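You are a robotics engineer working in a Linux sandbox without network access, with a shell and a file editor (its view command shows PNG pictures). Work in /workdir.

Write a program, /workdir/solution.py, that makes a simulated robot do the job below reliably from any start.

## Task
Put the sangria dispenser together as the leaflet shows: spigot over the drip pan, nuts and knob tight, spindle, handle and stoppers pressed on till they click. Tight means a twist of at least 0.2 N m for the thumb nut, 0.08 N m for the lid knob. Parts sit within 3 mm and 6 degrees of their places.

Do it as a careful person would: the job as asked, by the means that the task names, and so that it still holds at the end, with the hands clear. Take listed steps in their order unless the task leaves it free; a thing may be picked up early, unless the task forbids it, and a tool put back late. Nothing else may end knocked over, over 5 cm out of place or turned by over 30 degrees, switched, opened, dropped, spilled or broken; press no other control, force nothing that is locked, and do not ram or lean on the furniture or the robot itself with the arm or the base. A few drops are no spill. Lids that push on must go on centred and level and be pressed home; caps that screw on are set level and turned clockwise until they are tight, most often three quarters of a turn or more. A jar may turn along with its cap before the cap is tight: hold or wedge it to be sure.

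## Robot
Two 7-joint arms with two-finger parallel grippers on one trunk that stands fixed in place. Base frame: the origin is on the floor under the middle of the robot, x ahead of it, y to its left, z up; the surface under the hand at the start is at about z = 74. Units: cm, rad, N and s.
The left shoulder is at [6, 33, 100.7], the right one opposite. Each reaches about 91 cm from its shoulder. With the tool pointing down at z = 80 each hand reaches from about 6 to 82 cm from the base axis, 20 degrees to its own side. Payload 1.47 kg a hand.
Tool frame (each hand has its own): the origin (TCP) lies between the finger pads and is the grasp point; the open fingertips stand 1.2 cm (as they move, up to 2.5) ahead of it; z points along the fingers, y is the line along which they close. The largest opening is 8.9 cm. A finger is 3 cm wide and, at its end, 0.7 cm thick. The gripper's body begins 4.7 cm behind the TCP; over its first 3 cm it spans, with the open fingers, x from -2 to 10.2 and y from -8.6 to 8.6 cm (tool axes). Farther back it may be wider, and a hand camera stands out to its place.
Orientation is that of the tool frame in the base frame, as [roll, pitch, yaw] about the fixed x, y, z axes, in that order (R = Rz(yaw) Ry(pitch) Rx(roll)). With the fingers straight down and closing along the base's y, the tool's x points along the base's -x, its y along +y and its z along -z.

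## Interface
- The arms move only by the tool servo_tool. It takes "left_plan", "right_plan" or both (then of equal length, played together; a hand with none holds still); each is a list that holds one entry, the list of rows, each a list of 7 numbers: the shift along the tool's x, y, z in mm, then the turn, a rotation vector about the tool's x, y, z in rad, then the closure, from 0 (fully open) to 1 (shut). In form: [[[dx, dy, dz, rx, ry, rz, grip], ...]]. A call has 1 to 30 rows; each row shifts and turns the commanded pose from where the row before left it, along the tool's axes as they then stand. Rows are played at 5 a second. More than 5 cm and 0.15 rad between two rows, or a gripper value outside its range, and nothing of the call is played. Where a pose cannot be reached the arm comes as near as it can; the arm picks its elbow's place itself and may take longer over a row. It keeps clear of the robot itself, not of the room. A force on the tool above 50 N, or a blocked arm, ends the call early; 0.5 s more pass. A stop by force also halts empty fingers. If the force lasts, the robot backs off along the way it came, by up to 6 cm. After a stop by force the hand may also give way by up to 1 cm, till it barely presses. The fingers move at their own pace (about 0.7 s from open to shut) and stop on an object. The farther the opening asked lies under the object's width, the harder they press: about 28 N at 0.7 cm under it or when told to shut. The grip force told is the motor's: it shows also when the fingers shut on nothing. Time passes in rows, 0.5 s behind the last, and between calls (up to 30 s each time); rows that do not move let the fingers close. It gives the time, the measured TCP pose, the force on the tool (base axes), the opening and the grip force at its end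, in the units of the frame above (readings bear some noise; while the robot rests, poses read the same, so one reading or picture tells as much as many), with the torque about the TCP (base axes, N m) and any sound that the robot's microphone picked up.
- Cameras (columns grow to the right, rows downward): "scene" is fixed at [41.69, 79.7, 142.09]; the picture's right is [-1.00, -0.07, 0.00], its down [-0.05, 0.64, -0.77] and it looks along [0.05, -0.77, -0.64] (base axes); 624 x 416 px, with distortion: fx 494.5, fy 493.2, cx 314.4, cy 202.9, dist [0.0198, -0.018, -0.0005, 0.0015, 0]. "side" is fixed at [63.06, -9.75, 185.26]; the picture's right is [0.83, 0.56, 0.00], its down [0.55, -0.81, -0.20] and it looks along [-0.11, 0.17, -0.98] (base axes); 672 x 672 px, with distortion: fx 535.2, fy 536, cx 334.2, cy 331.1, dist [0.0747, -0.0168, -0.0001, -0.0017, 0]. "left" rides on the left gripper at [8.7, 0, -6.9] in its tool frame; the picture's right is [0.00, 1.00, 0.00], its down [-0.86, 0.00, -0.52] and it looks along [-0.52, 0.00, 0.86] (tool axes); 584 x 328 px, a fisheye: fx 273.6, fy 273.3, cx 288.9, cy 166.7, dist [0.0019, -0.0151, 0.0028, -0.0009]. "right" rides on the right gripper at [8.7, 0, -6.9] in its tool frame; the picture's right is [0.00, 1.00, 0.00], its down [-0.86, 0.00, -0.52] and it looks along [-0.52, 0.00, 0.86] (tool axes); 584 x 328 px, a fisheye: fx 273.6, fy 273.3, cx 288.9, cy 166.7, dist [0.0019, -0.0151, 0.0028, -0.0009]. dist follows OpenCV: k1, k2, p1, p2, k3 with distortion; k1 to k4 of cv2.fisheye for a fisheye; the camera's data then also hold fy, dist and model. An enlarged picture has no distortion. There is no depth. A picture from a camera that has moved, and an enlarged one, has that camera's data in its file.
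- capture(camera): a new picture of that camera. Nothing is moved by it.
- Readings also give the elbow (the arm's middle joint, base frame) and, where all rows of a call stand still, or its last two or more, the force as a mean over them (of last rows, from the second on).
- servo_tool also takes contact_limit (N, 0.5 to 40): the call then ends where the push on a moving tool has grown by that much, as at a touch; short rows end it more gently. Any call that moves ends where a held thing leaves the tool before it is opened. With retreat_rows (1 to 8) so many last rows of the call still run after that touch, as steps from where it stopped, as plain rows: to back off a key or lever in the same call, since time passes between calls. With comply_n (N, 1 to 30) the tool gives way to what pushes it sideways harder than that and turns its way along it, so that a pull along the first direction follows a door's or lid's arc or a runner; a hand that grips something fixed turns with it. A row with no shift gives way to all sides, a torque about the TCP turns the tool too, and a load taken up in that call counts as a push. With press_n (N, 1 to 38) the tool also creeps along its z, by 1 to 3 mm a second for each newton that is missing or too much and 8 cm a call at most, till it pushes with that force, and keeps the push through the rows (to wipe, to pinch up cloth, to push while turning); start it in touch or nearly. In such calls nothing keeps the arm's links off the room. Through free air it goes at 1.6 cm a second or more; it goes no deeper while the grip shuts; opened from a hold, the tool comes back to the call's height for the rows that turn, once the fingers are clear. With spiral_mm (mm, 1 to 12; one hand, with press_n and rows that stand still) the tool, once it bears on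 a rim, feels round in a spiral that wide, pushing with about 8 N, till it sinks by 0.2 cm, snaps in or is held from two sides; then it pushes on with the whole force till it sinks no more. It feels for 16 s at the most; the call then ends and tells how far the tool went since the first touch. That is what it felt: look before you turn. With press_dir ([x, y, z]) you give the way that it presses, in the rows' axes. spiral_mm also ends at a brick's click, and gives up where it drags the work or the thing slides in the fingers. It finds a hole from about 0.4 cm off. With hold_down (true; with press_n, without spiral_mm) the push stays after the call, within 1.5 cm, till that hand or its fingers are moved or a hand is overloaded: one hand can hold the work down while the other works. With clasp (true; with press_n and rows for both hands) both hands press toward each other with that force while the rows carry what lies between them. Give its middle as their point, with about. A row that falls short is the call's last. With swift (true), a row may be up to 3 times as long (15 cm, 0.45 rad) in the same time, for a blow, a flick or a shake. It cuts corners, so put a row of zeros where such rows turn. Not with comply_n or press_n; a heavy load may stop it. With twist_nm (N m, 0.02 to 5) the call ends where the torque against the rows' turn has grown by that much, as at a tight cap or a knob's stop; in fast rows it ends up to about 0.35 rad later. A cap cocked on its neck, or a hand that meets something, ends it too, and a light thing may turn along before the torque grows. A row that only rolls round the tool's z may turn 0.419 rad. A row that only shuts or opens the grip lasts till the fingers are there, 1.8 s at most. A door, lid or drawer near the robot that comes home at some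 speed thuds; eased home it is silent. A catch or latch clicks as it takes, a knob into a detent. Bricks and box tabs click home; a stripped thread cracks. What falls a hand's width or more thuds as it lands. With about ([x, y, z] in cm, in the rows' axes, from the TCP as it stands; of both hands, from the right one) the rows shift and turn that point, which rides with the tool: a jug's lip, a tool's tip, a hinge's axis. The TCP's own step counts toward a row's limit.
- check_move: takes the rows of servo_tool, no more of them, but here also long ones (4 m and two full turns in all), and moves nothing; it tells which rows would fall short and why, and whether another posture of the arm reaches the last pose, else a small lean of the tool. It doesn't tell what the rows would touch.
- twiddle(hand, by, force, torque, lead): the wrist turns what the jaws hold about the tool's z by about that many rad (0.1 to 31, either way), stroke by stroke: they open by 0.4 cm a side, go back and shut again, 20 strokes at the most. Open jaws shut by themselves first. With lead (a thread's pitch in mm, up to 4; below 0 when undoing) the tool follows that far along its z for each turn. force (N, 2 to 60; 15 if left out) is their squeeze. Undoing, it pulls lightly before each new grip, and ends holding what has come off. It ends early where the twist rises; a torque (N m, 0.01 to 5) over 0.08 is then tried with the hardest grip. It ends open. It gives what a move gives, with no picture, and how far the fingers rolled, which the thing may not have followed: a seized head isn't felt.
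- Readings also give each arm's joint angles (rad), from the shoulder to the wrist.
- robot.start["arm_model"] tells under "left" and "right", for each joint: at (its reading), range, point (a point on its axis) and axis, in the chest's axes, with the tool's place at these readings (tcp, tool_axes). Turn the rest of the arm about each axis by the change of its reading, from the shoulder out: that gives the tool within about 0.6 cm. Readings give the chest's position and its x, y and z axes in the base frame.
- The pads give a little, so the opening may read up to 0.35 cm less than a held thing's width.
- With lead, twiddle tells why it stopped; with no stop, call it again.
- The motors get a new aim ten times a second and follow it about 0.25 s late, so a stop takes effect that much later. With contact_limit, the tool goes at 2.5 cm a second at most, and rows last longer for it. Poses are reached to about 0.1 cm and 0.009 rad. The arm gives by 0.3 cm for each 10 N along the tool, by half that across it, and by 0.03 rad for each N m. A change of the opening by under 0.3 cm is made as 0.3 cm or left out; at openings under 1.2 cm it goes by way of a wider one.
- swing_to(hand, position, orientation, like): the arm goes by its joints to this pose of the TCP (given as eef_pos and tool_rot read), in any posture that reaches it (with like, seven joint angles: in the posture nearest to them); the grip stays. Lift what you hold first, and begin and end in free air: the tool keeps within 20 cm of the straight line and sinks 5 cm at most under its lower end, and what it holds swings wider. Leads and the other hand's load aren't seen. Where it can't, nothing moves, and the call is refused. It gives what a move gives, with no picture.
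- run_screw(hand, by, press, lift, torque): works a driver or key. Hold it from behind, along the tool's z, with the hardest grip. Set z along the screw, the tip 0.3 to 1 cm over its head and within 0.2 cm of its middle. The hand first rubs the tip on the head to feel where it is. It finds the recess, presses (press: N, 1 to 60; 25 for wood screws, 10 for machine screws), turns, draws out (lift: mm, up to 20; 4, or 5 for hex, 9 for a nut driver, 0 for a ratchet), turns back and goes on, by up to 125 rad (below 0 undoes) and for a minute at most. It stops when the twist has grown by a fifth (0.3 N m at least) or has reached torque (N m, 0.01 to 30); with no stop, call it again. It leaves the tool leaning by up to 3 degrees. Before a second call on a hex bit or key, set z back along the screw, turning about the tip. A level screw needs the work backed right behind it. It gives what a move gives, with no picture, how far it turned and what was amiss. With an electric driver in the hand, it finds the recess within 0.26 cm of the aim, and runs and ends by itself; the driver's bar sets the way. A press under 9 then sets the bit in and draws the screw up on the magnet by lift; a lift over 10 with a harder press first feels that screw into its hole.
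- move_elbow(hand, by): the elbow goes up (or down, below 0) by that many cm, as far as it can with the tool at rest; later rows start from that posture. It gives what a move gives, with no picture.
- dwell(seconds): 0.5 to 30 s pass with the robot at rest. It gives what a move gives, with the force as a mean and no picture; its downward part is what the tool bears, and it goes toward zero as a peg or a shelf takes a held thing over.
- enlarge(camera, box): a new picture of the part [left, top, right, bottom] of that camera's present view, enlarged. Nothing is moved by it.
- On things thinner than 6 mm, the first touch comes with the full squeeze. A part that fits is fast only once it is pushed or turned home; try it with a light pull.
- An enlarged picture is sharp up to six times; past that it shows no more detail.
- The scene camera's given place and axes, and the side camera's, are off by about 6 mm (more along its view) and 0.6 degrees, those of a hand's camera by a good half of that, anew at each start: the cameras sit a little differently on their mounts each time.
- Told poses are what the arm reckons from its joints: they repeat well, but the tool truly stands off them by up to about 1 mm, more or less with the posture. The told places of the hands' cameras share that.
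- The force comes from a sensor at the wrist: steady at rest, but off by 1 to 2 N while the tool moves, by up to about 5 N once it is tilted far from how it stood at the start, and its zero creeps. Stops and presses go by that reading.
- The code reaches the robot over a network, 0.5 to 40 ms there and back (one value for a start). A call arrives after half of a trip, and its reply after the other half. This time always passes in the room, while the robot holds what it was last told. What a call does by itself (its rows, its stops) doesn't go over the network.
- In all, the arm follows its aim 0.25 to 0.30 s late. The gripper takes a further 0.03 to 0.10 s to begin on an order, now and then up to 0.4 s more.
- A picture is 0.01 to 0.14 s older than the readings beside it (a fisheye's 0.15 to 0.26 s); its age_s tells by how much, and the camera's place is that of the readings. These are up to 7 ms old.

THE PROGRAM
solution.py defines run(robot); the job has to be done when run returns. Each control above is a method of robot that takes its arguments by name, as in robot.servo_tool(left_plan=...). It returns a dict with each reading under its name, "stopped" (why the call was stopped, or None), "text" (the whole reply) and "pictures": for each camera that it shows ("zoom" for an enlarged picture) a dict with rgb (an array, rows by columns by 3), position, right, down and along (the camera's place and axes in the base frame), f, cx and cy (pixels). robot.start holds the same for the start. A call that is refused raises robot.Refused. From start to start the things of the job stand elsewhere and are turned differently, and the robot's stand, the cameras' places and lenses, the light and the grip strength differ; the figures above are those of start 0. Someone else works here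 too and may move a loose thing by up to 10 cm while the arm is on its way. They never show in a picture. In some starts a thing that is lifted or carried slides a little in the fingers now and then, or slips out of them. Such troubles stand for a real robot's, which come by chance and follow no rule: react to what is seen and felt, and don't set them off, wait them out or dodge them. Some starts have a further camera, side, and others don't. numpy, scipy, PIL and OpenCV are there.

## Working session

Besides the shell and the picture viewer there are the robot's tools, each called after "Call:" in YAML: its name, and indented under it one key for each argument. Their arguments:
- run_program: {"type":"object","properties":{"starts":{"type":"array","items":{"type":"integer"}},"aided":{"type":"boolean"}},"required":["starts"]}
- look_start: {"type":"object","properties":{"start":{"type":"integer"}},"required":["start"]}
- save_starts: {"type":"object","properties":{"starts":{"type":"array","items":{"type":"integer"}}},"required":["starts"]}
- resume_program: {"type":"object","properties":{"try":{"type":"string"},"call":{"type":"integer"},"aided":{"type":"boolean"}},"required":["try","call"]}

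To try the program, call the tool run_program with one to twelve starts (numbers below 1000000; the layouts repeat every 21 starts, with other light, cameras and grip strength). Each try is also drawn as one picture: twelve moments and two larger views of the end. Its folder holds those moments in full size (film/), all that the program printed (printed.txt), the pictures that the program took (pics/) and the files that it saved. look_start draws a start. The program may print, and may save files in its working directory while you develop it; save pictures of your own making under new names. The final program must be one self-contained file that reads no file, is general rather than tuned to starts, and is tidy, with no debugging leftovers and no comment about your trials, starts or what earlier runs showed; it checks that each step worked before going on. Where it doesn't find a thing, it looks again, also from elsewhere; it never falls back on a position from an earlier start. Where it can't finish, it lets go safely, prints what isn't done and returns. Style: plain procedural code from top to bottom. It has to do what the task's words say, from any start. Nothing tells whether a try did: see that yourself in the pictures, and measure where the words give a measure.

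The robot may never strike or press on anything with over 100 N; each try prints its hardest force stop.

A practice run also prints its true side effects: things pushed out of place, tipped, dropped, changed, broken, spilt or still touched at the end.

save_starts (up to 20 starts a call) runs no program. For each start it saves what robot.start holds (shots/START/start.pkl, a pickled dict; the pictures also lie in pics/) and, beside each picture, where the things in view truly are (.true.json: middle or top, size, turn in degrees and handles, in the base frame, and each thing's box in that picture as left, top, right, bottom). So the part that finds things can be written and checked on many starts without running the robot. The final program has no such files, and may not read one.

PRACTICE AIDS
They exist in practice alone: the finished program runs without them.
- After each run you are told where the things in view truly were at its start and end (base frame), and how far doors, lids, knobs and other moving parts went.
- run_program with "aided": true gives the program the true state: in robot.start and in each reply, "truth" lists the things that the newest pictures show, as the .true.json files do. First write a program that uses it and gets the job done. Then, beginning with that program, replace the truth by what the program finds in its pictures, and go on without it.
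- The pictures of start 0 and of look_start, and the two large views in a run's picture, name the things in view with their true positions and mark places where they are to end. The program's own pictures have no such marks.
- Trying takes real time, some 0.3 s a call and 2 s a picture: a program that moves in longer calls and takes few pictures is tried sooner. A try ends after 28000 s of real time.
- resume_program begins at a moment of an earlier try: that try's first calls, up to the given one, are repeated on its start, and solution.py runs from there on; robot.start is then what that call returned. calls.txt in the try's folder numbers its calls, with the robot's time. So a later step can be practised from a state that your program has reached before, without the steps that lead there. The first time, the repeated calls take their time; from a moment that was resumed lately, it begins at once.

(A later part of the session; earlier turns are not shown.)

```bash
cd /workdir; cat src/i_skills.py
```

```text
# ---------------------------------------------------------------- taking and placing

SEEN = 0.3  # the share of a part's edges that a picture has to show


def look_at(hand, part):
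    """Views that show as much of a part as the hand's camera can from where it is."""
    middle, radius = extent(part)
    sideways = radius * tool_pose(hand)[:3, 1]
    return [look(hand, middle + share * sideways, radius + 2) for share in ((0,) if radius < 8.5 else (-0.5, 0.5))]


def refit(part, views, spread, pivot=None, enough=SEEN):
    """Corrects the pose of a part and of what is on it, if some views show enough of it. Gives the share shown."""
    pose, quality = fit(family(part), views, known_parts(*family(part)), spread, pivot)
    log("refit", part["kind"], round(quality, 2), quality > enough, (pose - part["pose"])[:3, 3], rotvec(pose @ inverse(part["pose"])))  # DEV
    if quality > enough:
        move_part(part, pose)
    return quality


def grab(job):
    """Looks at a loose part once more and grips it."""
    hand, part = job["hand"], job["part"]
    set_opening(hand, job["width"] + job["spare"])
    travel(hand, job["joints"])
    views = look_at(hand, part)
    part["lost"] = any(refit(member, views, loose_spread(member["kind"], member["pose"], 0.3)) < SEEN
                       for member in family(part))
    if part["lost"]:
        raise Trouble(f"the {part['kind']} is not where it was")
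    top = family(part)[-1]
    tool = top["pose"] @ inverse(top["at"]) @ job["pose"]
    touched = move(hand, backed(tool, 5), backed(tool, 1.4), step=1, contact_limit=4)
    if not touched:
        centre(hand, [0, 0, 1.4], tool[:3, 3])
        touched = move(hand, shifted(tool_pose(hand), 1.4 * tool[:3, 2]), step=0.3, contact_limit=4)
    if not touched:
        set_opening(hand, 0)
    log("take", part["kind"], hand, touched, reading(hand, "width"), job["width"], (inverse(tool) @ tool_pose(hand))[:3, 3])  # DEV
    if touched or abs(reading(hand, "width") + 0.05 - job["width"]) > 0.4:
        part["lost"] = True
        set_opening(hand, job["width"] + job["spare"])
        move(hand, backed(tool, BACK))
        raise Trouble(f"the fingers missed the {part['kind']}")
    pose = inverse(tool_pose(hand)) @ part["pose"]
    pose[1, 3] -= apply(pose, job["pose"][:3, 3])[1]
    state[hand]["held"] = dict(part=part, pose=pose, width=float(reading(hand, "width")), origin=part["pose"])


def loosen(hand):
    """Opens the fingers a little from what they hold."""
    held, state[hand]["held"] = state[hand]["held"], None
    set_opening(hand, (held["width"] if held else reading(hand, "width")) + 0.9)


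def let_go(hand):
    loosen(hand)
    move(hand, backed(tool_pose(hand), 2), backed(tool_pose(hand), BACK))


def aim(hand, goal):
    """Sees whether the held part has slid or turned in the fingers, and where the part that is to take it stands."""
    held, host, tool = state[hand]["held"], goal["on"], tool_pose(hand)
    views = look_at(hand, held["part"])
    jaws = frame(tool[:3, 3], (0, 0, np.arctan2(-tool[0, 1], tool[1, 1])))
    quality = refit(held["part"], views, [0, 0.1, 0.8, 0, 0, 0], jaws, 0.2)
    refit(held["part"], views, [0.3, 0.1, 0.5, 0.08, 0.1, 0.02], jaws, max(quality + 0.13, SEEN))
    held["pose"] = inverse(tool) @ held["part"]["pose"]
    if host:
        seat = goal_pose(goal)[:3, 3]
        views.append(look(hand, seat, 12))
        spread = [0.3, 0.3, 0, 0, 0, 0.02 * bool(KINDS[host["kind"]]["fold"])]
        if refit(host, views, spread, frame(seat)) < SEEN and not host["on"]:
            host["lost"] = True
            raise Trouble(f"the {host['kind']} is not where it was")


def height_over(part, goal):
    return (part["pose"] - goal_pose(goal))[2, 3]


def push_down(hand, force):
    """The options of a call that pushes straight down."""
    return dict(press_n=force, press_dir=(-UP @ tool_pose(hand)[:3, :3]).tolist())


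def sink(hand, part, goal):
    """Lets a held part straight down till it bears on something, slowly where that is to be expected."""
    heights = [height_over(part, goal)]
    while heights[-1] > goal["short"] - 0.5:
        near = min(abs(heights[-1] - goal["entry"]), abs(heights[-1] - goal["short"])) < 0.7
        heights.append(heights[-1] - (0.14 if near else 0.5))
    move(hand, *[shifted(tool_pose(hand), (height - heights[0]) * UP) for height in heights], contact_limit=goal["force"])
    log("sink", part["kind"], (part["pose"] - goal_pose(goal))[:3, 3], reading(hand, "wrist_force"))  # DEV


def lower(job):
    """Lets the held part down to its goal, feeling for the way in where it catches. Tells whether it got there."""
    hand, part, goal = job["hand"], job["part"], job["goal"]
    held = state[hand]["held"]["pose"]
    heights = np.linspace(goal["lift"], goal["entry"] + 0.6, 2 + int(2 * (goal["lift"] - goal["entry"])))
    tools = way_down(hand, goal, job["tilt"], heights) @ job["turn"] @ inverse(held)
    over = goal_pose(goal)[:3, 3] + heights[-1] * UP
    seated = goal["short"] + np.clip(0.45 * (goal["entry"] - goal["short"]), 0.3, 0.8)
    probes = [0.17 * np.array([np.cos(angle), np.sin(angle), 0]) for angle in np.arange(5) * 0.8 * np.pi]
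    move(hand, tools[0])
    if not move(hand, *tools[1:], contact_limit=goal["force"]):
        centre(hand, held[:3, 3], over)
        spirals = 2
        for _ in range(8):
            sink(hand, part, goal)
            if height_over(part, goal) < seated:
                return True
            if height_over(part, goal) < goal["entry"] - 1:
                continue
            if goal["force"] >= 5 and spirals:
                spirals -= 1
                play(hand, np.zeros((3, 6)), spiral_mm=4, **push_down(hand, 8))
            elif goal["force"] < 5 and probes:
                centre(hand, held[:3, 3], over + probes.pop())
            else:
                break
    rise = max(goal["entry"] + 0.6 - height_over(part, goal), 0)
    move(hand, shifted(tool_pose(hand), rise * UP), *tools[heights > height_over(part, goal) + rise][::-3], tools[0], step=1)
    return False


def put(job):
    """Carries the held part to its goal and lets it down there."""
    hand, part, goal = job["hand"], job["part"], job["goal"]
    travel(hand, job["above"])
    for _ in range(3):
        aim(hand, goal)
        if lower(job):
            return
    raise Trouble(f"the {part['kind']} does not go into its place")


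def set_down(hand):
    """Puts what a hand holds back on the table: where it was, or on a free spot."""
    held = state[hand]["held"]
    part, option = held["part"], dict(pose=inverse(held["pose"]), width=held["width"])
    for goal in [new_goal(part["kind"], None, held["origin"], lift=3.0), *table_goals(part)]:
        job = cheapest(placing(hand, part, [option], goal))
        if job:
            put(dict(job, hand=hand, part=part, goal=goal))
            return let_go(hand)
    raise Trouble(f"there is no room to set the {part['kind']} down")


# ---------------------------------------------------------------- screwing and pressing

def free_roll(hand, part, way):
    """How far the upright tool can roll round a part, clockwise (1) or counterclockwise (-1)."""
    angles = np.arange(0.1, 5.8, 0.1)
    joints = reading(hand, "joint angles") + np.outer(way * roll_sign(hand) * angles, np.eye(7)[6])
    free = gap(placed_balls(links(hand, joints)[1], body_balls(reading(hand, "width"))), obstacles(*family(part))) > 0.1
    return 0.1 * np.argmin(np.r_[free & (np.abs(joints[:, 6]) < 2.85), False])


def roll(hand, angle, pace, **options):
    """Rolls the upright tool, by pace a row at the most. Tells how far it went, and whether it was stopped."""
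    tool, count = tool_pose(hand), int(abs(angle) / pace) + 1
    stopped = play(hand, [[0, 0, 0, 0, 0, angle / count]] * count, **options)["stopped"]
    return angle / 2 + wrap(yaw_of(inverse(tool) @ tool_pose(hand)) - angle / 2), bool(stopped)


def screw(hand, part, goal):
    """Screws the held part down, stroke by stroke, till a fresh stroke meets the twist at once."""
    seat = np.r_[part["pose"][:2, 3], goal_pose(goal)[2, 3] + GRIPS[part["kind"]][0]["at"][2] + 0.1]
    state[hand]["held"], width, turned = None, reading(hand, "width"), 0.0
    for _ in range(30):
        quick = goal["turns"] - turned
        stroke = min(free_roll(hand, part, 1), quick if quick > 1 else 6)
        went, stopped = roll(hand, stroke, 0.41 if quick > 1 else 0.12, twist_nm=goal["twist"], **push_down(hand, goal["force"]))
        turned += went
        log("stroke", went, stopped, turned, tool_pose(hand)[:3, 3] + [0, 0, -tip(width)] - seat, reading(hand, "wrist_force"), reading(hand, "torque"), reading(hand, "width"))  # DEV
        if abs(reading(hand, "width") - width) > 0.4:
            break
        if stopped and went < 0.5:
            return
        seat[:2] = (seat[:2] + tool_pose(hand)[:2, 3]) / 2
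        loosen(hand)
        roll(hand, -min(free_roll(hand, part, -1), 1.6 if stopped else 6), 0.41)
        centre(hand, [0, 0, tip(width)], seat)
        set_opening(hand, 0)
    raise Trouble(f"the {part['kind']} does not get tight")


def touches(hand, points, edge, solids, other_arm=None):
    """Ways to set the shut fingertips on one of some points, best first. Leaning ones use their edge if asked to."""
    poses = np.array([fingertips(point, heading, lean, 0, -1.5 * edge * np.sign(lean)) for point in points
                      for heading in np.arange(16) * np.pi / 8 for lean in (0, 0.1, -0.1, 0.2, -0.2, 0.3, -0.3, 0.45, -0.45)])
    cost, joints = rate(hand, np.stack([shifted(poses, by * UP) for by in (4, 2, 0)], 1), 0, solids, other_arm=other_arm)
    cost += 2 * np.arccos(np.minimum(-poses[:, 2, 2], 1))
    return [dict(hand=hand, cost=cost[i], joints=joints[i], pose=poses[i]) for i in np.argsort(cost) if np.isfinite(cost[i])]


def top_of(part):
    return apply(part["pose"], [0, 0, KINDS[part["kind"]]["solids"][-1][3]])


def plan_press(part):
    """How a hand is to press a part home and, for the spigot's parts, how the other one keeps the jar from tipping."""
    jar = part["on"] if part["on"]["kind"] == "jar" else None
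    pairs = []
    for hand in HANDS:
        for press in touches(hand, [top_of(part)], part["kind"] != "spindle", obstacles(part))[:12:3]:
            if jar:
                rim = apply(jar["pose"], [(5.95 * np.cos(a), 5.95 * np.sin(a), 16.9) for a in np.linspace(1.9, 4.38, 5)])
                hold = cheapest(touches(other(hand), rim, False, obstacles(), whole_arm(hand, press["joints"])))
                press = hold and dict(press, hold=hold, cost=press["cost"] + 0.5 * hold["cost"])
            pairs.append(press)
    if not any(pairs):
        raise Trouble(f"the {part['kind']} is out of reach")
    return cheapest(pairs)


def descend(hand, depth, force):
    """Goes slowly down till the tool pushes with a force. Tells whether it does."""
    return move(hand, shifted(tool_pose(hand), -depth * UP), step=0.12, contact_limit=force)


def press_home(goal):
    """Presses a part with the shut fingertips till it clicks."""
    part = goal["part"]
    for hand in HANDS:
        set_opening(hand, 0)
    press = plan_press(part)
    hand, hold = press["hand"], press.get("hold")
    if hold:
        travel(hold["hand"], hold["joints"])
    travel(hand, press["joints"], alone=not hold)
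    try:
        if hold:
            move(hold["hand"], shifted(hold["pose"], 0.5 * UP))
            descend(hold["hand"], 2.5, 3)
            play(hold["hand"], np.zeros((8, 6)), hold_down=True, **push_down(hold["hand"], 15))
        pose = shifted(press["pose"], (goal["entry"] + 0.3) * UP)
        move(hand, pose)
        for share in (0.6, 0.8, 1):
            centre(hand, [0, 0, tip(0)], apply(pose, [0, 0, tip(0)]))
            descend(hand, goal["entry"] + 2.2, share * goal["click"])
            log("press", part["kind"], (tool_pose(hand) - press["pose"])[:3, 3], reading(hand, "wrist_force"), state["heard"], goal["heard"])  # DEV
            move(hand, pose)
            if state["heard"] > goal["heard"]:
                return
    finally:
        for one in filter(None, (press, hold)):
            move(one["hand"], shifted(one["pose"], 4 * UP))
    raise Trouble(f"the {part['kind']} does not click")
```

```bash
cd /workdir; cat src/y_steps.py src/z_run.py dev/devhead.py dev/e6.py mk.sh
```

```text
# ---------------------------------------------------------------- the job

def leaflet_steps():
    """The places of all parts, in the leaflet's order."""
    base, jar, pan, lid = (named(kind)[0] for kind in ("base", "jar", "pan", "lid"))
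    rods = sorted(((STAND_X + x, y) for x, y in CORNERS), key=lambda rod: -apply(base["pose"], [*rod, 0])[0])
    steps = [new_goal("base", None, base["pose"])]
    steps += [new_goal("leg", base, frame((*rod, 1.8)), entry=12.5, force=6) for rod in rods]
    steps += [new_goal("shelf", base, frame((STAND_X, 0, 11.3)), entry=3.0, force=6)]
    steps += [new_goal("nut", base, frame((*rod, 12.7)), entry=1.6, short=0.8, lean=0, twist=0.3, turns=36) for rod in rods]
    steps += [new_goal("grate", pan, frame((0, 0, 0.2)), entry=1.4, short=0.7, force=3),
              new_goal("pan", base, frame((8.05, 0, 1.2)), entry=0.6),
              new_goal("jar", base, frame((STAND_X, 0, 11.9)), entry=0.8, lift=3.5, force=6),
              new_goal("spindle", jar, frame((SPIGOT_X, 0, 2.6)), entry=1.8, short=0.8, force=3, click=30),
              new_goal("handle", jar, frame((SPIGOT_X, 0, 5.23)), entry=1.0, short=0.3, force=3, click=30)]
    steps += [new_goal(kind, jar, frame((0, y, 1.3)), entry=0.75, lift=16.2, force=4)
              for kind, y in (("ice tube", -2.75), ("basket", 2.75))]
    steps += [new_goal(kind, named(tube)[0], frame((0, 0, 11.4)), entry=0.8, lift=4.8, short=0.2, click=38)
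              for kind, tube in (("blue stopper", "ice tube"), ("red stopper", "basket"))]
    steps += [new_goal("knob", lid, frame((0, 0, 1.8)), entry=1.2, short=0.6, lean=0, force=10, twist=0.13),
              new_goal("lid", jar, frame((0, 0, 15.2)), entry=0.8, force=15)]
    place_base(steps)
    return steps


def mount(part, goal):
    """Notes that a part is in its place."""
    move_part(part, goal_pose(goal))
    part.update(on=goal["on"], at=goal["at"])
    goal["part"] = part


def loose(kind):
    return [part for part in named(kind) if part["on"] is None]


def best_plan(goal):
    """The best way to bring one of the loose parts of its kind to a goal in one go, or None."""
    return cheapest(plan(part, goal) for part in loose(goal["kind"]))


def access(goal):
    """The best way to put a part at a goal, wherever it lay; None if there is none."""
    part = loose(goal["kind"])[0]
    options = grasps(part)
    return cheapest(dict(cost=way["cost"] + one["cost"]) for hand in HANDS
                    for one, way in zip(options, placing(hand, part, options, goal)))


def loose_parts():
    return [part for part in known_parts() if part["on"] is None and part["kind"] in LOOSE]


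def imagine_gone(parts, question):
    """The answer to a question, asked as if some parts were not on the table."""
    for part in parts:
        move_part(part, shifted(part["pose"], -50 * UP))
    answer = question()
    for part in parts:
        move_part(part, shifted(part["pose"], 50 * UP))
    return answer


def move_neighbour(points, then, keep=()):
    """A way to move aside one of the loose parts near some points that keep then from finding a plan, or None."""
    near = sorted(without(loose_parts(), keep), key=lambda part: cdist(part_points([part]), points).min())[:6]
    if not imagine_gone(near, then):
        return None
    for part in sorted(near[::-1], key=lambda part: extent(part)[1] < 8):
        if imagine_gone(without(near, [part]), then):
            near = without(near, [part])
    for part in near:
        job = plan(part) and plan_move_aside(part, lambda: imagine_gone(without(near, [part]), then))
        if job:
            return job
    return None


def clear_away(part, then):
    """A way to move a part aside, or first one that keeps the hands from it; None if there is none."""
    if plan(part):
        return plan_move_aside(part, then) or plan_move_aside(part, lambda: plan(part))
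    return move_neighbour([part["pose"][:3, 3]], lambda: plan(part), [part])


def next_job(goal):
    """The next thing to do for a goal: to put its part there, or first to move that or another part."""
    parts, host = loose(goal["kind"]), goal["on"]
    if not access(goal):
        parts = [host] if host["on"] is None and host["kind"] in LOOSE else []
        then, places = (lambda: access(goal)), [goal_pose(goal)[:3, 3]]
    else:
        job = best_plan(goal)
        if job:
            return job
        then, places = (lambda: best_plan(goal)), [part["pose"][:3, 3] for part in parts]
    for part in parts:
        job = plan(part) and plan_move_aside(part, then)
        if job:
            return job
    job = move_neighbour(places, then, [host, *loose(goal["kind"])]) or parts and clear_away(parts[0], then)
    if not job:
        raise Trouble(f"there is no way to bring the {goal['kind']} to its place")
    return job


def foresee(steps, kind, question):
    """The answer to a question about the next goal of a kind, asked as things will stand when its turn comes."""
    things = state["parts"] + steps
    saved = [dict(thing) for thing in things]
    for goal in steps:
        if goal["part"] is None and goal["kind"] == kind:
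            break
        if goal["part"] is None:
            mount(loose(goal["kind"])[0], goal)
    answer = question(goal)
    for thing, was in zip(things, saved):
        thing.update(was)
    return answer


def cut_off(steps, part):
    """Whether the finished steps will keep the hands from a part, even with its neighbours out of the way."""
    return not foresee(steps, part["kind"], lambda _: imagine_gone(without(loose_parts(), [part]), lambda: plan(part)))


def place_base(steps):
    """Sets where the base is to stand: so near that upright tools reach its rods, and the parts behind it."""
    base, goal = named("base")[0], steps[0]
    rods = apply(base["pose"], [(STAND_X + x, y, 0) for x, y in CORNERS])
    far = cdist(rods[:, :2], [state[hand]["points"][0][:2] for hand in HANDS]).min(1).max()
    most = min(part_points([base])[:, 0].min() - table_area()[0] - 1, 11)
    places = [shifted(base["pose"], [-by, 0, 0]) for by in (min(1.1 * (far - 65), most) * (far > 67), most)]
    stuck = [part for part in loose_parts() if part["pose"][0, 3] > base["pose"][0, 3] and not plan(part)]
    counts = []
    for goal["at"] in places:
        counts.append(sum(cut_off(steps, part) and not foresee(steps, "leg", lambda _: plan(part)) for part in stuck))
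    goal["at"] = places[np.argmin(counts)]


def plan_slide(base, goal):
    """The best way to slide the base to a goal, or None."""
    options, shift, jobs = grasps(base), (goal["at"] - base["pose"])[:3, 3], []

    def ways_of(one):
        tool = base["pose"] @ one["pose"]
        return np.array([[backed(tool, BACK), backed(tool, 4), *(shifted(tool, share * shift) for share in (0, 0.3, 0.7, 1)),
                          backed(shifted(tool, shift), BACK)]])

    for hand in HANDS:
        rated = rate_grasps(hand, options, ways_of, lambda one: one["spare"], obstacles(base), solids_of([base]))
        jobs += [dict(one, part=base, goal=goal, hand=hand, joints=joints, cost=cost + one["cost"])
                 for one, (cost, _, joints) in zip(options, rated)]
    return cheapest(jobs)


def first_job(steps):
    """The next thing to do before the stand is built: to bring the base nearer, and the parts that it would cut off."""
    base, goal = named("base")[0], steps[0]
    parts = loose_parts()

    def rescue(part):
        return clear_away(part, lambda: foresee(steps, part["kind"], lambda later: plan(part, later)))

    if np.linalg.norm((goal["at"] - base["pose"])[:2, 3]) > 1.5:
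        state["reserved"] = [(pose, slab(0, 1.8, 13.3, 9.5, x=1.0)) for pose in (base["pose"], goal["at"])]
        ahead = [part for part in parts if distance(part_points([part]), state["reserved"][1:]).min() < 0
                 and distance(part_points([part]), solids_of([new_part("base", goal["at"])])).min() < 2.5]
        job = rescue(ahead[0]) if ahead else plan_slide(base, goal) or move_neighbour(
            [apply(goal["at"], [12, 0, 0])], lambda: plan_slide(base, goal))
        if job:
            return job
    state["reserved"], goal["at"] = [], base["pose"]
    for part in [part for part in parts if not part["judged"]]:
        later = foresee(steps, part["kind"], lambda _: plan(part))
        now = later and later["cost"] > 1.6 and plan(part)
        job = (now and later["cost"] > now["cost"] + 0.7 or not later and cut_off(steps, part)) and rescue(part)
        part["judged"] = not job or job["part"] is part
        if job:
            return job
    return None


def inspect(hand, part, goal):
    """Sees whether a part that was let go stands in its place."""
    host = goal["on"] or part
    views = look_at(hand, part)
    if goal["on"]:
        views.append(look(hand, part["pose"][:3, 3], 12))
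    shown = refit(host, views, loose_spread(host["kind"], host["pose"], 0.4), frame(part["pose"][:3, 3]))
    pose, quality = fit([part], views, known_parts(part), [0, 0, 0.6, 0, 0, 0])
    log("check", part["kind"], round(quality, 2), (pose - part["pose"])[:3, 3])  # DEV


def carry_out(job):
    """Takes a part and puts it on another one or on the table. The base is slid."""
    hand, part, goal = job["hand"], job["part"], job["goal"]
    log("JOB", part["kind"], "->", goal["on"] and goal["on"]["kind"], job["hand"], "cost", job["cost"], "tilt", job.get("tilt"), "lean", np.arccos(min(1, -(part["pose"] @ job["pose"])[2, 2])), part["pose"][:3, 3], goal_pose(goal)[:3, 3])  # DEV
    grab(job)
    goal["heard"] = state["heard"]
    if part["kind"] == "base":
        move(hand, shifted(tool_pose(hand), (goal["at"] - part["pose"])[:3, 3]), step=0.5, contact_limit=30)
        goal["at"] = part["pose"]
    else:
        move(hand, shifted(tool_pose(hand), 4 * UP), step=1)
        put(job)
    try:
        if goal["twist"]:
            screw(hand, part, goal)
    finally:
        let_go(hand)
        if goal["on"]:
            mount(part, goal)
        else:
            move_part(part, goal["at"])
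    inspect(hand, part, goal)


def recover():
    """Frees the hands after trouble, and finds the parts that are no longer where they were."""
    for hand in HANDS:
        if state[hand]["held"]:
            set_down(hand)
    for part in state["parts"]:
        if part["lost"]:
            locate(part)


def do_step(goal):
    """Brings a part to its place, with whatever has to be moved for that. Tries again after trouble."""
    troubles = 0
    for _ in range(20):
        try:
            recover()
            if goal["part"] is not None:
                return press_home(goal) if goal["click"] else None
            job = next_job(goal) if goal["on"] else first_job(state["steps"])
            if job:
                carry_out(job)
            else:
                mount(named("base")[0], goal)
        except Trouble as trouble:
            log("TROUBLE", trouble)  # DEV
            troubles += 1
            if troubles == 3:
                raise
    raise Trouble(f"the {goal['kind']} cannot be brought to its place")


def assemble():
    for i, goal in enumerate(state["steps"]):
        if goal["done"]:
            continue
        dump(f"s{i}")  # DEV
        log("STEP", i, goal["kind"], "cpu", round(_time.process_time()), _time.strftime("%H:%M:%S"))  # DEV
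        do_step(goal)
        goal["done"] = True


def run(robot):
    state.update(robot=robot, read=dict(robot.start), heard=0, steps=[])
    read_arms(robot.start)
    for hand, y in zip(HANDS, (48, -48)):
        state[hand]["home"] = solve(hand, shifted(pointing(0, 0.1), [30, y, 114]))[0][0]
    try:
        survey()
        state["steps"] = leaflet_steps()
        assemble()
        for hand in HANDS:
            park(hand)
    except Exception as trouble:
        log(_tb.format_exc())  # DEV
        print("Not done:", trouble)
    dump("end")  # DEV


import time as _time, pickle as _pickle, traceback as _tb  # DEV
_LOG = []  # DEV
def log(*a):  # DEV
    np.set_printoptions(precision=3, suppress=True, linewidth=200)  # DEV
    line = "%.0f/%d " % (state["read"].get("clock", 0), state.get("ncall", 0)) + " ".join(("%.3f" % x) if isinstance(x, (float, np.floating)) else str(x) for x in a)  # DEV
    with open("log.txt", "a") as f: f.write(line + "\n")  # DEV
def dump(name):  # DEV
    _pickle.dump({k: v for k, v in state.items() if k not in ("robot", "views")} | dict(read={k: v for k, v in state["read"].items() if k != "pictures"}), open(name + ".pkl", "wb"))  # DEV
def trace(name, arguments, reply):  # DEV
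    state["ncall"] = state.get("ncall", 0) + 1  # DEV
    hand = arguments.get("hand") or arguments.get("camera") or ("left" if "left_plan" in arguments else "right" if "right_plan" in arguments else None)  # DEV
    text = ""  # DEV
    if hand in HANDS:  # DEV
        opt = {k: v for k, v in arguments.items() if k not in ("left_plan", "right_plan", "hand", "like", "position", "orientation", "camera")}  # DEV
        text = " ".join(str(x) for x in (hand[0], len(arguments.get(hand + "_plan", [[]])[0]), opt or "", *[k[0] + str(state["read"][hand + "_" + k]) for k in ("eef_pos", "tool_rot", "wrist_force", "torque", "width")]))  # DEV
        text += " | " + " ".join(l[:150] for l in reply["text"].split("\n") if name != "enlarge" and not l.startswith(("left_", "right_", "chest", "clock", "left joints allow", "right joints allow")))  # DEV
    with open("trace.txt", "a") as f: f.write("%d %.1f %s %s\n" % (state["ncall"], state["read"]["clock"], name[:5], text))  # DEV
def reload(robot, f, n):  # DEV
    state.update(_pickle.load(open(f, "rb")))  # DEV
    state.update(robot=robot); state["read"].update(robot.start); state.setdefault("heard", 0)  # DEV
    for p in state["parts"]: p.setdefault("at", np.eye(4))  # DEV
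    for h in HANDS: state[h].setdefault("lens", _pickle.load(open(f"/workdir/shots/{n % 21}/start.pkl", "rb"))["pictures"][h])  # DEV


PLAN = {3: [1, 2, 3, 4, 5, 6, 7], 12: [1, 2, 3, 4, 5, 12, 13, 14], 8: [1, 2, 3, 4, 5, 12, 13, 14], 18: [0, 10, 11, 19], 10: [10, 11, 15, 16, 17, 18], 0: [15, 16, 17, 18, 19, 20]}
def which(robot):
    return min(range(20), key=lambda n: np.linalg.norm(np.subtract(_pickle.load(open(f"/workdir/shots/{n}/start.pkl", "rb"))["left_eef_pos"], robot.start["left_eef_pos"])))
def assemble():
    for i in PLAN[which(state["robot"])]:
        goal = state["steps"][i]
        dump(f"s{i}")
        log("STEP", i, goal["kind"], "cpu", round(_time.process_time()), _time.strftime("%H:%M:%S"))
        try:
            do_step(goal)
        except Exception as e:
            log(_tb.format_exc()); print(i, str(e)[:80])
            recover()
#!/bin/bash
# mk.sh [runfile] : dev build.  mk.sh final : final build without DEV lines
cd /workdir
if [ "$1" = final ]; then cat src/[a-z]_*.py | grep -v '# DEV$' > solution.py
else cat src/[a-y]_*.py dev/devhead.py ${1:-src/z_run.py} > solution.py; fi
python -c "import ast;ast.parse(open('solution.py').read())"; wc -l solution.py
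```

```bash
cd /workdir; for n in 12 8; do echo == $n; awk '/STEP 12/{f=1} f' runs/020_start$n/log.txt | cut -c1-200 | grep -v '^  ' ; done
```

```text
== 12
333/197 STEP 12 jar cpu 87 10:30:45
333/197 JOB jar -> base left cost 0.462 tilt 0.000 lean 0.000 [67.144 23.325 74.   ] [56.156  6.119 85.9  ]
343/204 refit jar 0.590 True [ 0.001  0.079 -0.   ] [0.    0.    0.016]
350/208 take jar left False 0.48 0.600 [ 0.018 -0.004 -0.043]
355/214 refit jar 0.650 True [ 0.001  0.125 -0.001] [ 0. -0.  0.]
355/214 refit jar 0.640 False [0.032 0.019 0.062] [ 0.001  0.    -0.002]
355/215 refit base 0.630 True [0.043 0.086 0.   ] [0. 0. 0.]
363/218 sink jar [ 0.041 -0.099  0.113] [ 0.1 -0.2 -1.9]
366/224 refit base 0.640 True [ 0.039 -0.071  0.   ] [0.    0.    0.001]
366/224 check jar 0.530 [ 0.    -0.    -0.121]
366/224 STEP 13 spindle cpu 90 10:31:50
366/224 JOB spindle -> jar right cost 1.163 tilt 0.000 lean 0.600 [33.702 -4.627 74.72 ] [45.739  6.282 88.5  ]
377/230 refit spindle 0.680 True [-0.051 -0.003  0.   ] [-0.     0.    -0.022]
385/236 take spindle right False 2.36 2.400 [-0.034 -0.063 -0.057]
392/241 refit spindle 0.500 True [-0.006 -0.021 -1.043] [ 0.  0. -0.]
392/241 refit spindle 0.760 True [-0.114 -0.095  0.662] [-0.02  -0.003 -0.002]
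392/242 refit jar 0.550 True [ 0.072 -0.097  0.   ] [ 0.    -0.     0.001]
399/245 sink spindle [ 0.054 -0.015  0.327] [ 0.9  0.1 -0.6]
402/250 refit jar 0.600 True [ 0.011 -0.01  -0.   ] [-0.     0.    -0.005]
402/250 check spindle 0.690 [0.    0.    0.214]
429/263 press spindle [ 0.018 -0.048  0.204] [-0.5  0.2  1.2] 1 0
433/266 TROUBLE the right arm fell short
454/277 press spindle [-0.012 -0.058  0.224] [ 0.4 -0.1  0.6] 1 0
458/280 TROUBLE the right arm fell short
480/291 press spindle [ 0.018 -0.028  0.224] [-0.9  0.5  2.2] 1 0
483/294 TROUBLE the right arm fell short
483/294 Traceback (most recent call last):
<run_path>.Trouble: the right arm fell short

483/294 STEP 14 handle cpu 95 10:36:12
483/294 JOB handle -> jar left cost 1.467 tilt 0.000 lean 0.750 [74.124  9.49  74.88 ] [45.822  6.218 91.13 ]
495/301 refit handle 0.620 True [-0.016  0.08   0.   ] [-0.     0.    -0.004]
504/307 take handle left False 2.04 1.950 [0.018 0.043 0.019]
513/313 refit handle 0.660 True [ 0.04  -0.024 -0.09 ] [ 0. -0. -0.]
513/313 refit handle 0.700 False [0.044 0.087 0.036] [ 0.046 -0.016 -0.002]
513/314 refit jar 0.570 True [0.03  0.071 0.   ] [-0.    -0.     0.019]
518/317 sink handle [0.032 0.041 0.402] [-1.8 -1.3  0.7]
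522/322 refit jar 0.500 True [ 0.149  0.189 -0.   ] [-0.     0.    -0.008]
522/322 check handle 0.570 [ 0.    -0.     0.291]
546/333 press handle [ 0.061 -0.062  0.464] [0.2 0.1 0.5] 2 1
550/336 TROUBLE the right arm fell short
570/346 press handle [ 0.011 -0.022  0.474] [ 0.6 -0.2  0.2] 2 1
573/349 TROUBLE the right arm fell short
596/362 press handle [ 0.021 -0.002  0.464] [-0.1 -0.2  0.2] 2 1
599/365 TROUBLE the right arm fell short
599/365 Traceback (most recent call last):
<run_path>.Trouble: the right arm fell short

== 8
353/210 STEP 12 jar cpu 90 10:31:45
353/210 JOB jar -> base left cost 0.542 tilt 0.000 lean 0.000 [69.729 16.803 74.   ] [58.154 -3.208 85.9  ]
362/216 refit jar 0.600 True [ 0.026 -0.001  0.   ] [ 0.    -0.     0.004]
369/220 take jar left False 0.49 0.600 [ 0.051 -0.121 -0.023]
376/226 refit jar 0.630 True [ 0.01  -0.025 -0.265] [ 0. -0.  0.]
376/226 refit jar 0.700 False [0.123 0.075 0.311] [ 0.008 -0.014 -0.001]
376/227 refit base 0.730 True [ 0.187 -0.057 -0.   ] [-0.    -0.    -0.002]
387/233 sink jar [ 0.025 -0.05  -0.122] [-0.5  1.1 -1.6]
390/239 refit base 0.670 True [ 0.011 -0.008 -0.   ] [-0.    -0.    -0.002]
390/239 check jar 0.560 [ 0.    -0.    -0.121]
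390/239 STEP 13 spindle cpu 93 10:32:53
390/239 JOB spindle -> jar left cost 1.274 tilt 0.000 lean 0.600 [ 60.518 -28.836  74.72 ] [47.854 -3.033 88.5  ]
398/244 refit spindle 0.560 True [ 0.087 -0.013  0.   ] [-0.     0.     0.035]
404/247 take spindle left False 2.35 2.400 [-0.011  0.01  -0.002]
412/252 refit spindle 0.530 True [ 0.017 -0.018 -0.028] [ 0.  0. -0.]
412/252 refit spindle 0.660 False [ 0.053  0.094 -0.001] [ 0.023  0.016 -0.002]
412/253 refit jar 0.540 True [-0.163 -0.059  0.   ] [-0.    -0.     0.012]
419/259 sink spindle [ 0.036 -0.     1.909] [-0.2  0.4  0.4]
423/263 sink spindle [-0.112 -0.147  1.901] [-0.2  0.6  0.5]
428/266 sink spindle [0.093 0.213 0.629] [-0.2  0.5  1. ]
432/271 refit jar 0.470 True [-0.111 -0.014  0.   ] [ 0.    -0.     0.001]
432/271 check spindle 0.660 [ 0.    -0.     0.334]
461/285 press spindle [ 0.103 -0.002  0.214] [-0.4  0.8  0.5] 1 0
464/288 TROUBLE the right arm fell short
488/299 press spindle [-0.007 -0.062  0.254] [-0.2  0.7  0. ] 1 0
491/302 TROUBLE the right arm fell short
514/312 press spindle [-0.037 -0.012  0.214] [-0.7  1.6  1. ] 1 0
517/315 TROUBLE the right arm fell short
517/315 Traceback (most recent call last):
<run_path>.Trouble: the right arm fell short

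517/315 STEP 14 handle cpu 98 10:37:33
517/315 JOB handle -> jar right cost 1.278 tilt 0.000 lean 0.750 [ 45.069 -42.869  74.88 ] [47.577 -3.248 91.13 ]
528/321 refit handle 0.650 True [ 0.037 -0.05   0.   ] [ 0.    -0.    -0.004]
535/325 take handle right False 2.05 1.950 [-0.024  0.112  0.02 ]
545/330 refit handle 0.570 True [-0.1   -0.056  0.013] [-0.  0. -0.]
545/330 refit handle 0.700 True [ 0.059 -0.298 -0.004] [-0.044  0.021  0.003]
545/331 refit jar 0.540 True [ 0.146  0.107 -0.   ] [0.    0.    0.003]
551/335 sink handle [-0.021 -0.009  1.201] [0.1 0.3 0.2]
555/339 sink handle [-0.131 -0.019  1.191] [0.1 0.4 0. ]
559/343 sink handle [-0.011  0.251  1.181] [-0.1  0.4  0.2]
563/345 sink handle [ 0.149 -0.119  0.441] [-0.1  0.1  0.3]
566/350 refit jar 0.510 True [ 0.282 -0.419 -0.   ] [-0.     0.    -0.006]
566/350 check handle 0.580 [0.    0.    0.259]
592/362 press handle [-0.006 -0.087  0.484] [-0.6  1.5  1.1] 2 1
595/365 TROUBLE the right arm fell short
620/379 press handle [ 0.004 -0.007  0.464] [-0.2  1.   0.3] 2 1
622/382 TROUBLE the right arm fell short
647/397 press handle [-0.056 -0.057  0.484] [-0.4  1.2  0.3] 2 1
650/400 TROUBLE the right arm fell short
650/400 Traceback (most recent call last):
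<run_path>.Trouble: the right arm fell short
```

```bash
cd /workdir; sed -n '251,267p;323,337p' runs/020_start12/trace.txt | cut -c1-420
```

```text
251 403.8 servo l 1  e[30.0, 48.01, 114.03] t[-3.142, -0.1, -0.002] w[-0.2, 0.0, -0.4] t[0.02, -0.04, 0.0] w0.0 | 
252 404.8 servo r 1  e[39.3, 7.98, 98.94] t[-3.115, -0.719, -0.283] w[1.2, -0.3, 0.1] t[0.03, 0.13, 0.0] w0.0 | 
253 407.9 swing r 0  e[49.81, -4.96, 121.63] t[-3.14, 0.0, -1.178] w[1.0, 0.1, -0.7] t[-0.05, 0.15, 0.0] w0.0 | 
254 408.9 swing r 0  e[58.12, 0.39, 109.19] t[3.138, 0.002, -1.178] w[0.9, 0.8, 0.1] t[-0.14, 0.1, -0.01] w0.0 | 
255 411.9 swing l 0  e[45.8, 6.3, 98.54] t[-3.14, 0.002, 0.002] w[-0.1, -0.2, -0.3] t[0.04, -0.02, 0.0] w0.0 | 
256 413.5 servo r 1  e[58.18, 0.39, 105.81] t[3.142, 0.002, -1.178] w[0.9, 0.2, -0.2] t[-0.04, 0.12, -0.01] w0.0 | 
257 417.3 servo r 21 {'contact_limit': 3} e[58.21, 0.38, 104.34] t[3.142, 0.002, -1.178] w[1.3, 0.4, 0.6] t[-0.08, 0.16, 0.0] w0.0 | stopped in row 16 (right hand): the force on the tool changed by as much as was asked; the commanded pose now lies on the row's line, as far along as 
258 419.5 servo r 8 {'hold_down': True, 'press_n': 15, 'press_dir': [0.001999998666666823, 0.0004073455842487342, 0.9999979170352847]} e[58.2, 0.37, 104.33] t[-3.131, 0.003, -1.178] w[-2.2, -1.9, 14.0] t[-0.13, 0.22, 0.0] w0.0 | 
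259 421.1 servo l 1  e[45.92, 6.21, 96.64] t[-3.14, 0.002, 0.002] w[-0.2, -0.4, 0.0] t[0.08, -0.04, 0.0] w0.0 | 
260 421.9 servo l 1  e[45.75, 6.11, 96.63] t[-3.14, 0.002, 0.002] w[0.0, -0.4, 0.1] t[0.08, -0.01, 0.0] w0.0 | 
261 422.8 servo l 1  e[45.92, 6.27, 96.55] t[-3.14, 0.002, 0.002] w[0.1, -0.5, 0.2] t[0.09, 0.0, 0.0] w0.0 | 
262 423.6 servo l 1  e[45.78, 6.16, 96.72] t[-3.14, 0.002, 0.002] w[0.1, -0.4, 0.3] t[0.07, 0.0, -0.01] w0.0 | 
263 429.4 servo l 30 {'contact_limit': 18.0} e[45.84, 6.17, 94.73] t[-3.138, 0.002, 0.002] w[-0.5, 0.2, 1.2] t[0.11, -0.04, 0.0] w0.0 | heard: snap stopped in row 27 (left hand): the force on the tool changed by as much as was asked; the commanded pose now lies on the row's line, as far along as t
264 430.2 servo l 1  e[45.78, 6.24, 96.61] t[3.141, -0.002, 0.002] w[0.0, -0.2, -0.2] t[0.04, -0.02, 0.0] w0.0 | 
265 431.0 servo l 1  e[45.75, 6.22, 98.58] t[3.141, -0.004, 0.0] w[0.0, -0.5, 0.0] t[0.1, -0.03, -0.01] w0.0 | 
266 432.8 servo r 2  e[58.11, 0.32, 107.81] t[3.127, -0.006, -1.178] w[0.6, -0.1, 0.2] t[0.01, 0.08, -0.01] w0.0 | 
267 433.6 servo l 1  e[45.78, 6.22, 98.54] t[3.141, -0.002, 0.0] w[0.2, -0.5, 0.1] t[0.09, 0.01, -0.01] w0.0 | 
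323 523.3 servo l 1  e[41.96, -0.49, 100.5] t[3.14, 0.778, -2.094] w[-2.1, -1.3, -0.4] t[0.19, -0.27, -0.14] w0.0 | 
324 524.1 servo r 1  e[30.02, -48.0, 114.04] t[3.14, -0.1, 0.0] w[1.3, 0.1, 0.0] t[-0.02, 0.17, -0.01] w0.0 | 
325 527.6 swing l 0  e[29.94, 48.03, 113.99] t[3.142, -0.099, 0.002] w[0.2, 0.0, -0.4] t[0.02, 0.01, -0.01] w0.0 | 
326 531.4 swing r 0  e[58.4, 0.44, 109.2] t[-3.138, 0.098, -1.571] w[1.1, 0.2, -0.1] t[-0.03, 0.13, 0.02] w0.0 | 
327 533.7 swing l 0  e[45.95, 6.35, 101.22] t[3.141, -0.002, 0.002] w[0.4, -0.2, 0.0] t[0.03, 0.05, -0.01] w0.0 | 
328 534.6 servo r 1  e[58.34, 0.42, 105.62] t[3.136, 0.101, -1.571] w[0.8, 0.1, -0.1] t[-0.03, 0.09, 0.01] w0.0 | 
329 538.2 servo r 21 {'contact_limit': 3} e[58.36, 0.43, 104.36] t[3.136, 0.101, -1.571] w[1.0, -0.2, 0.3] t[-0.01, 0.18, 0.02] w0.0 | stopped in row 15 (right hand): the force on the tool changed by as much as was asked; the commanded pose now lies on the row's line, as far along as 
330 540.4 servo r 8 {'hold_down': True, 'press_n': 15, 'press_dir': [0.10082837072956824, -0.005564123495149315, 0.9948882752278023]} e[58.35, 0.43, 104.34] t[-3.136, 0.108, -1.569] w[-2.4, -2.5, 14.1] t[-0.09, 0.26, 0.02] w0.0 | 
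331 541.2 servo l 1  e[46.04, 6.33, 98.57] t[3.14, -0.002, 0.002] w[0.3, -0.2, 0.0] t[0.01, 0.02, 0.0] w0.0 | 
332 542.0 servo l 1  e[45.96, 6.34, 98.47] t[3.14, -0.002, 0.002] w[0.0, -0.2, 0.0] t[0.04, 0.0, 0.0] w0.0 | 
333 546.2 servo l 27 {'contact_limit': 18.0} e[46.06, 6.3, 97.67] t[3.136, -0.005, 0.002] w[0.2, 0.1, 0.5] t[0.02, 0.0, -0.01] w0.0 | heard: snap stopped in row 18 (left hand): the force on the tool changed by as much as was asked; the commanded pose now lies on the row's line, as far along as t
334 547.8 servo l 1  e[45.97, 6.41, 98.41] t[-3.135, 0.004, 0.002] w[0.3, -0.4, -0.1] t[0.06, 0.03, -0.01] w0.0 | 
335 548.6 servo l 1  e[46.02, 6.42, 101.21] t[3.14, -0.002, -0.007] w[0.1, -0.1, -0.1] t[0.03, 0.0, -0.01] w0.0 | 
336 549.6 servo r 2  e[58.4, 0.43, 107.84] t[3.135, 0.094, -1.572] w[0.8, 0.2, 0.1] t[-0.03, 0.1, 0.02] w0.0 | 
337 550.4 servo l 1  e[46.03, 6.43, 101.22] t[3.138, -0.002, -0.007] w[0.2, -0.5, 0.1] t[0.09, 0.0, -0.01] w0.0 | 
```

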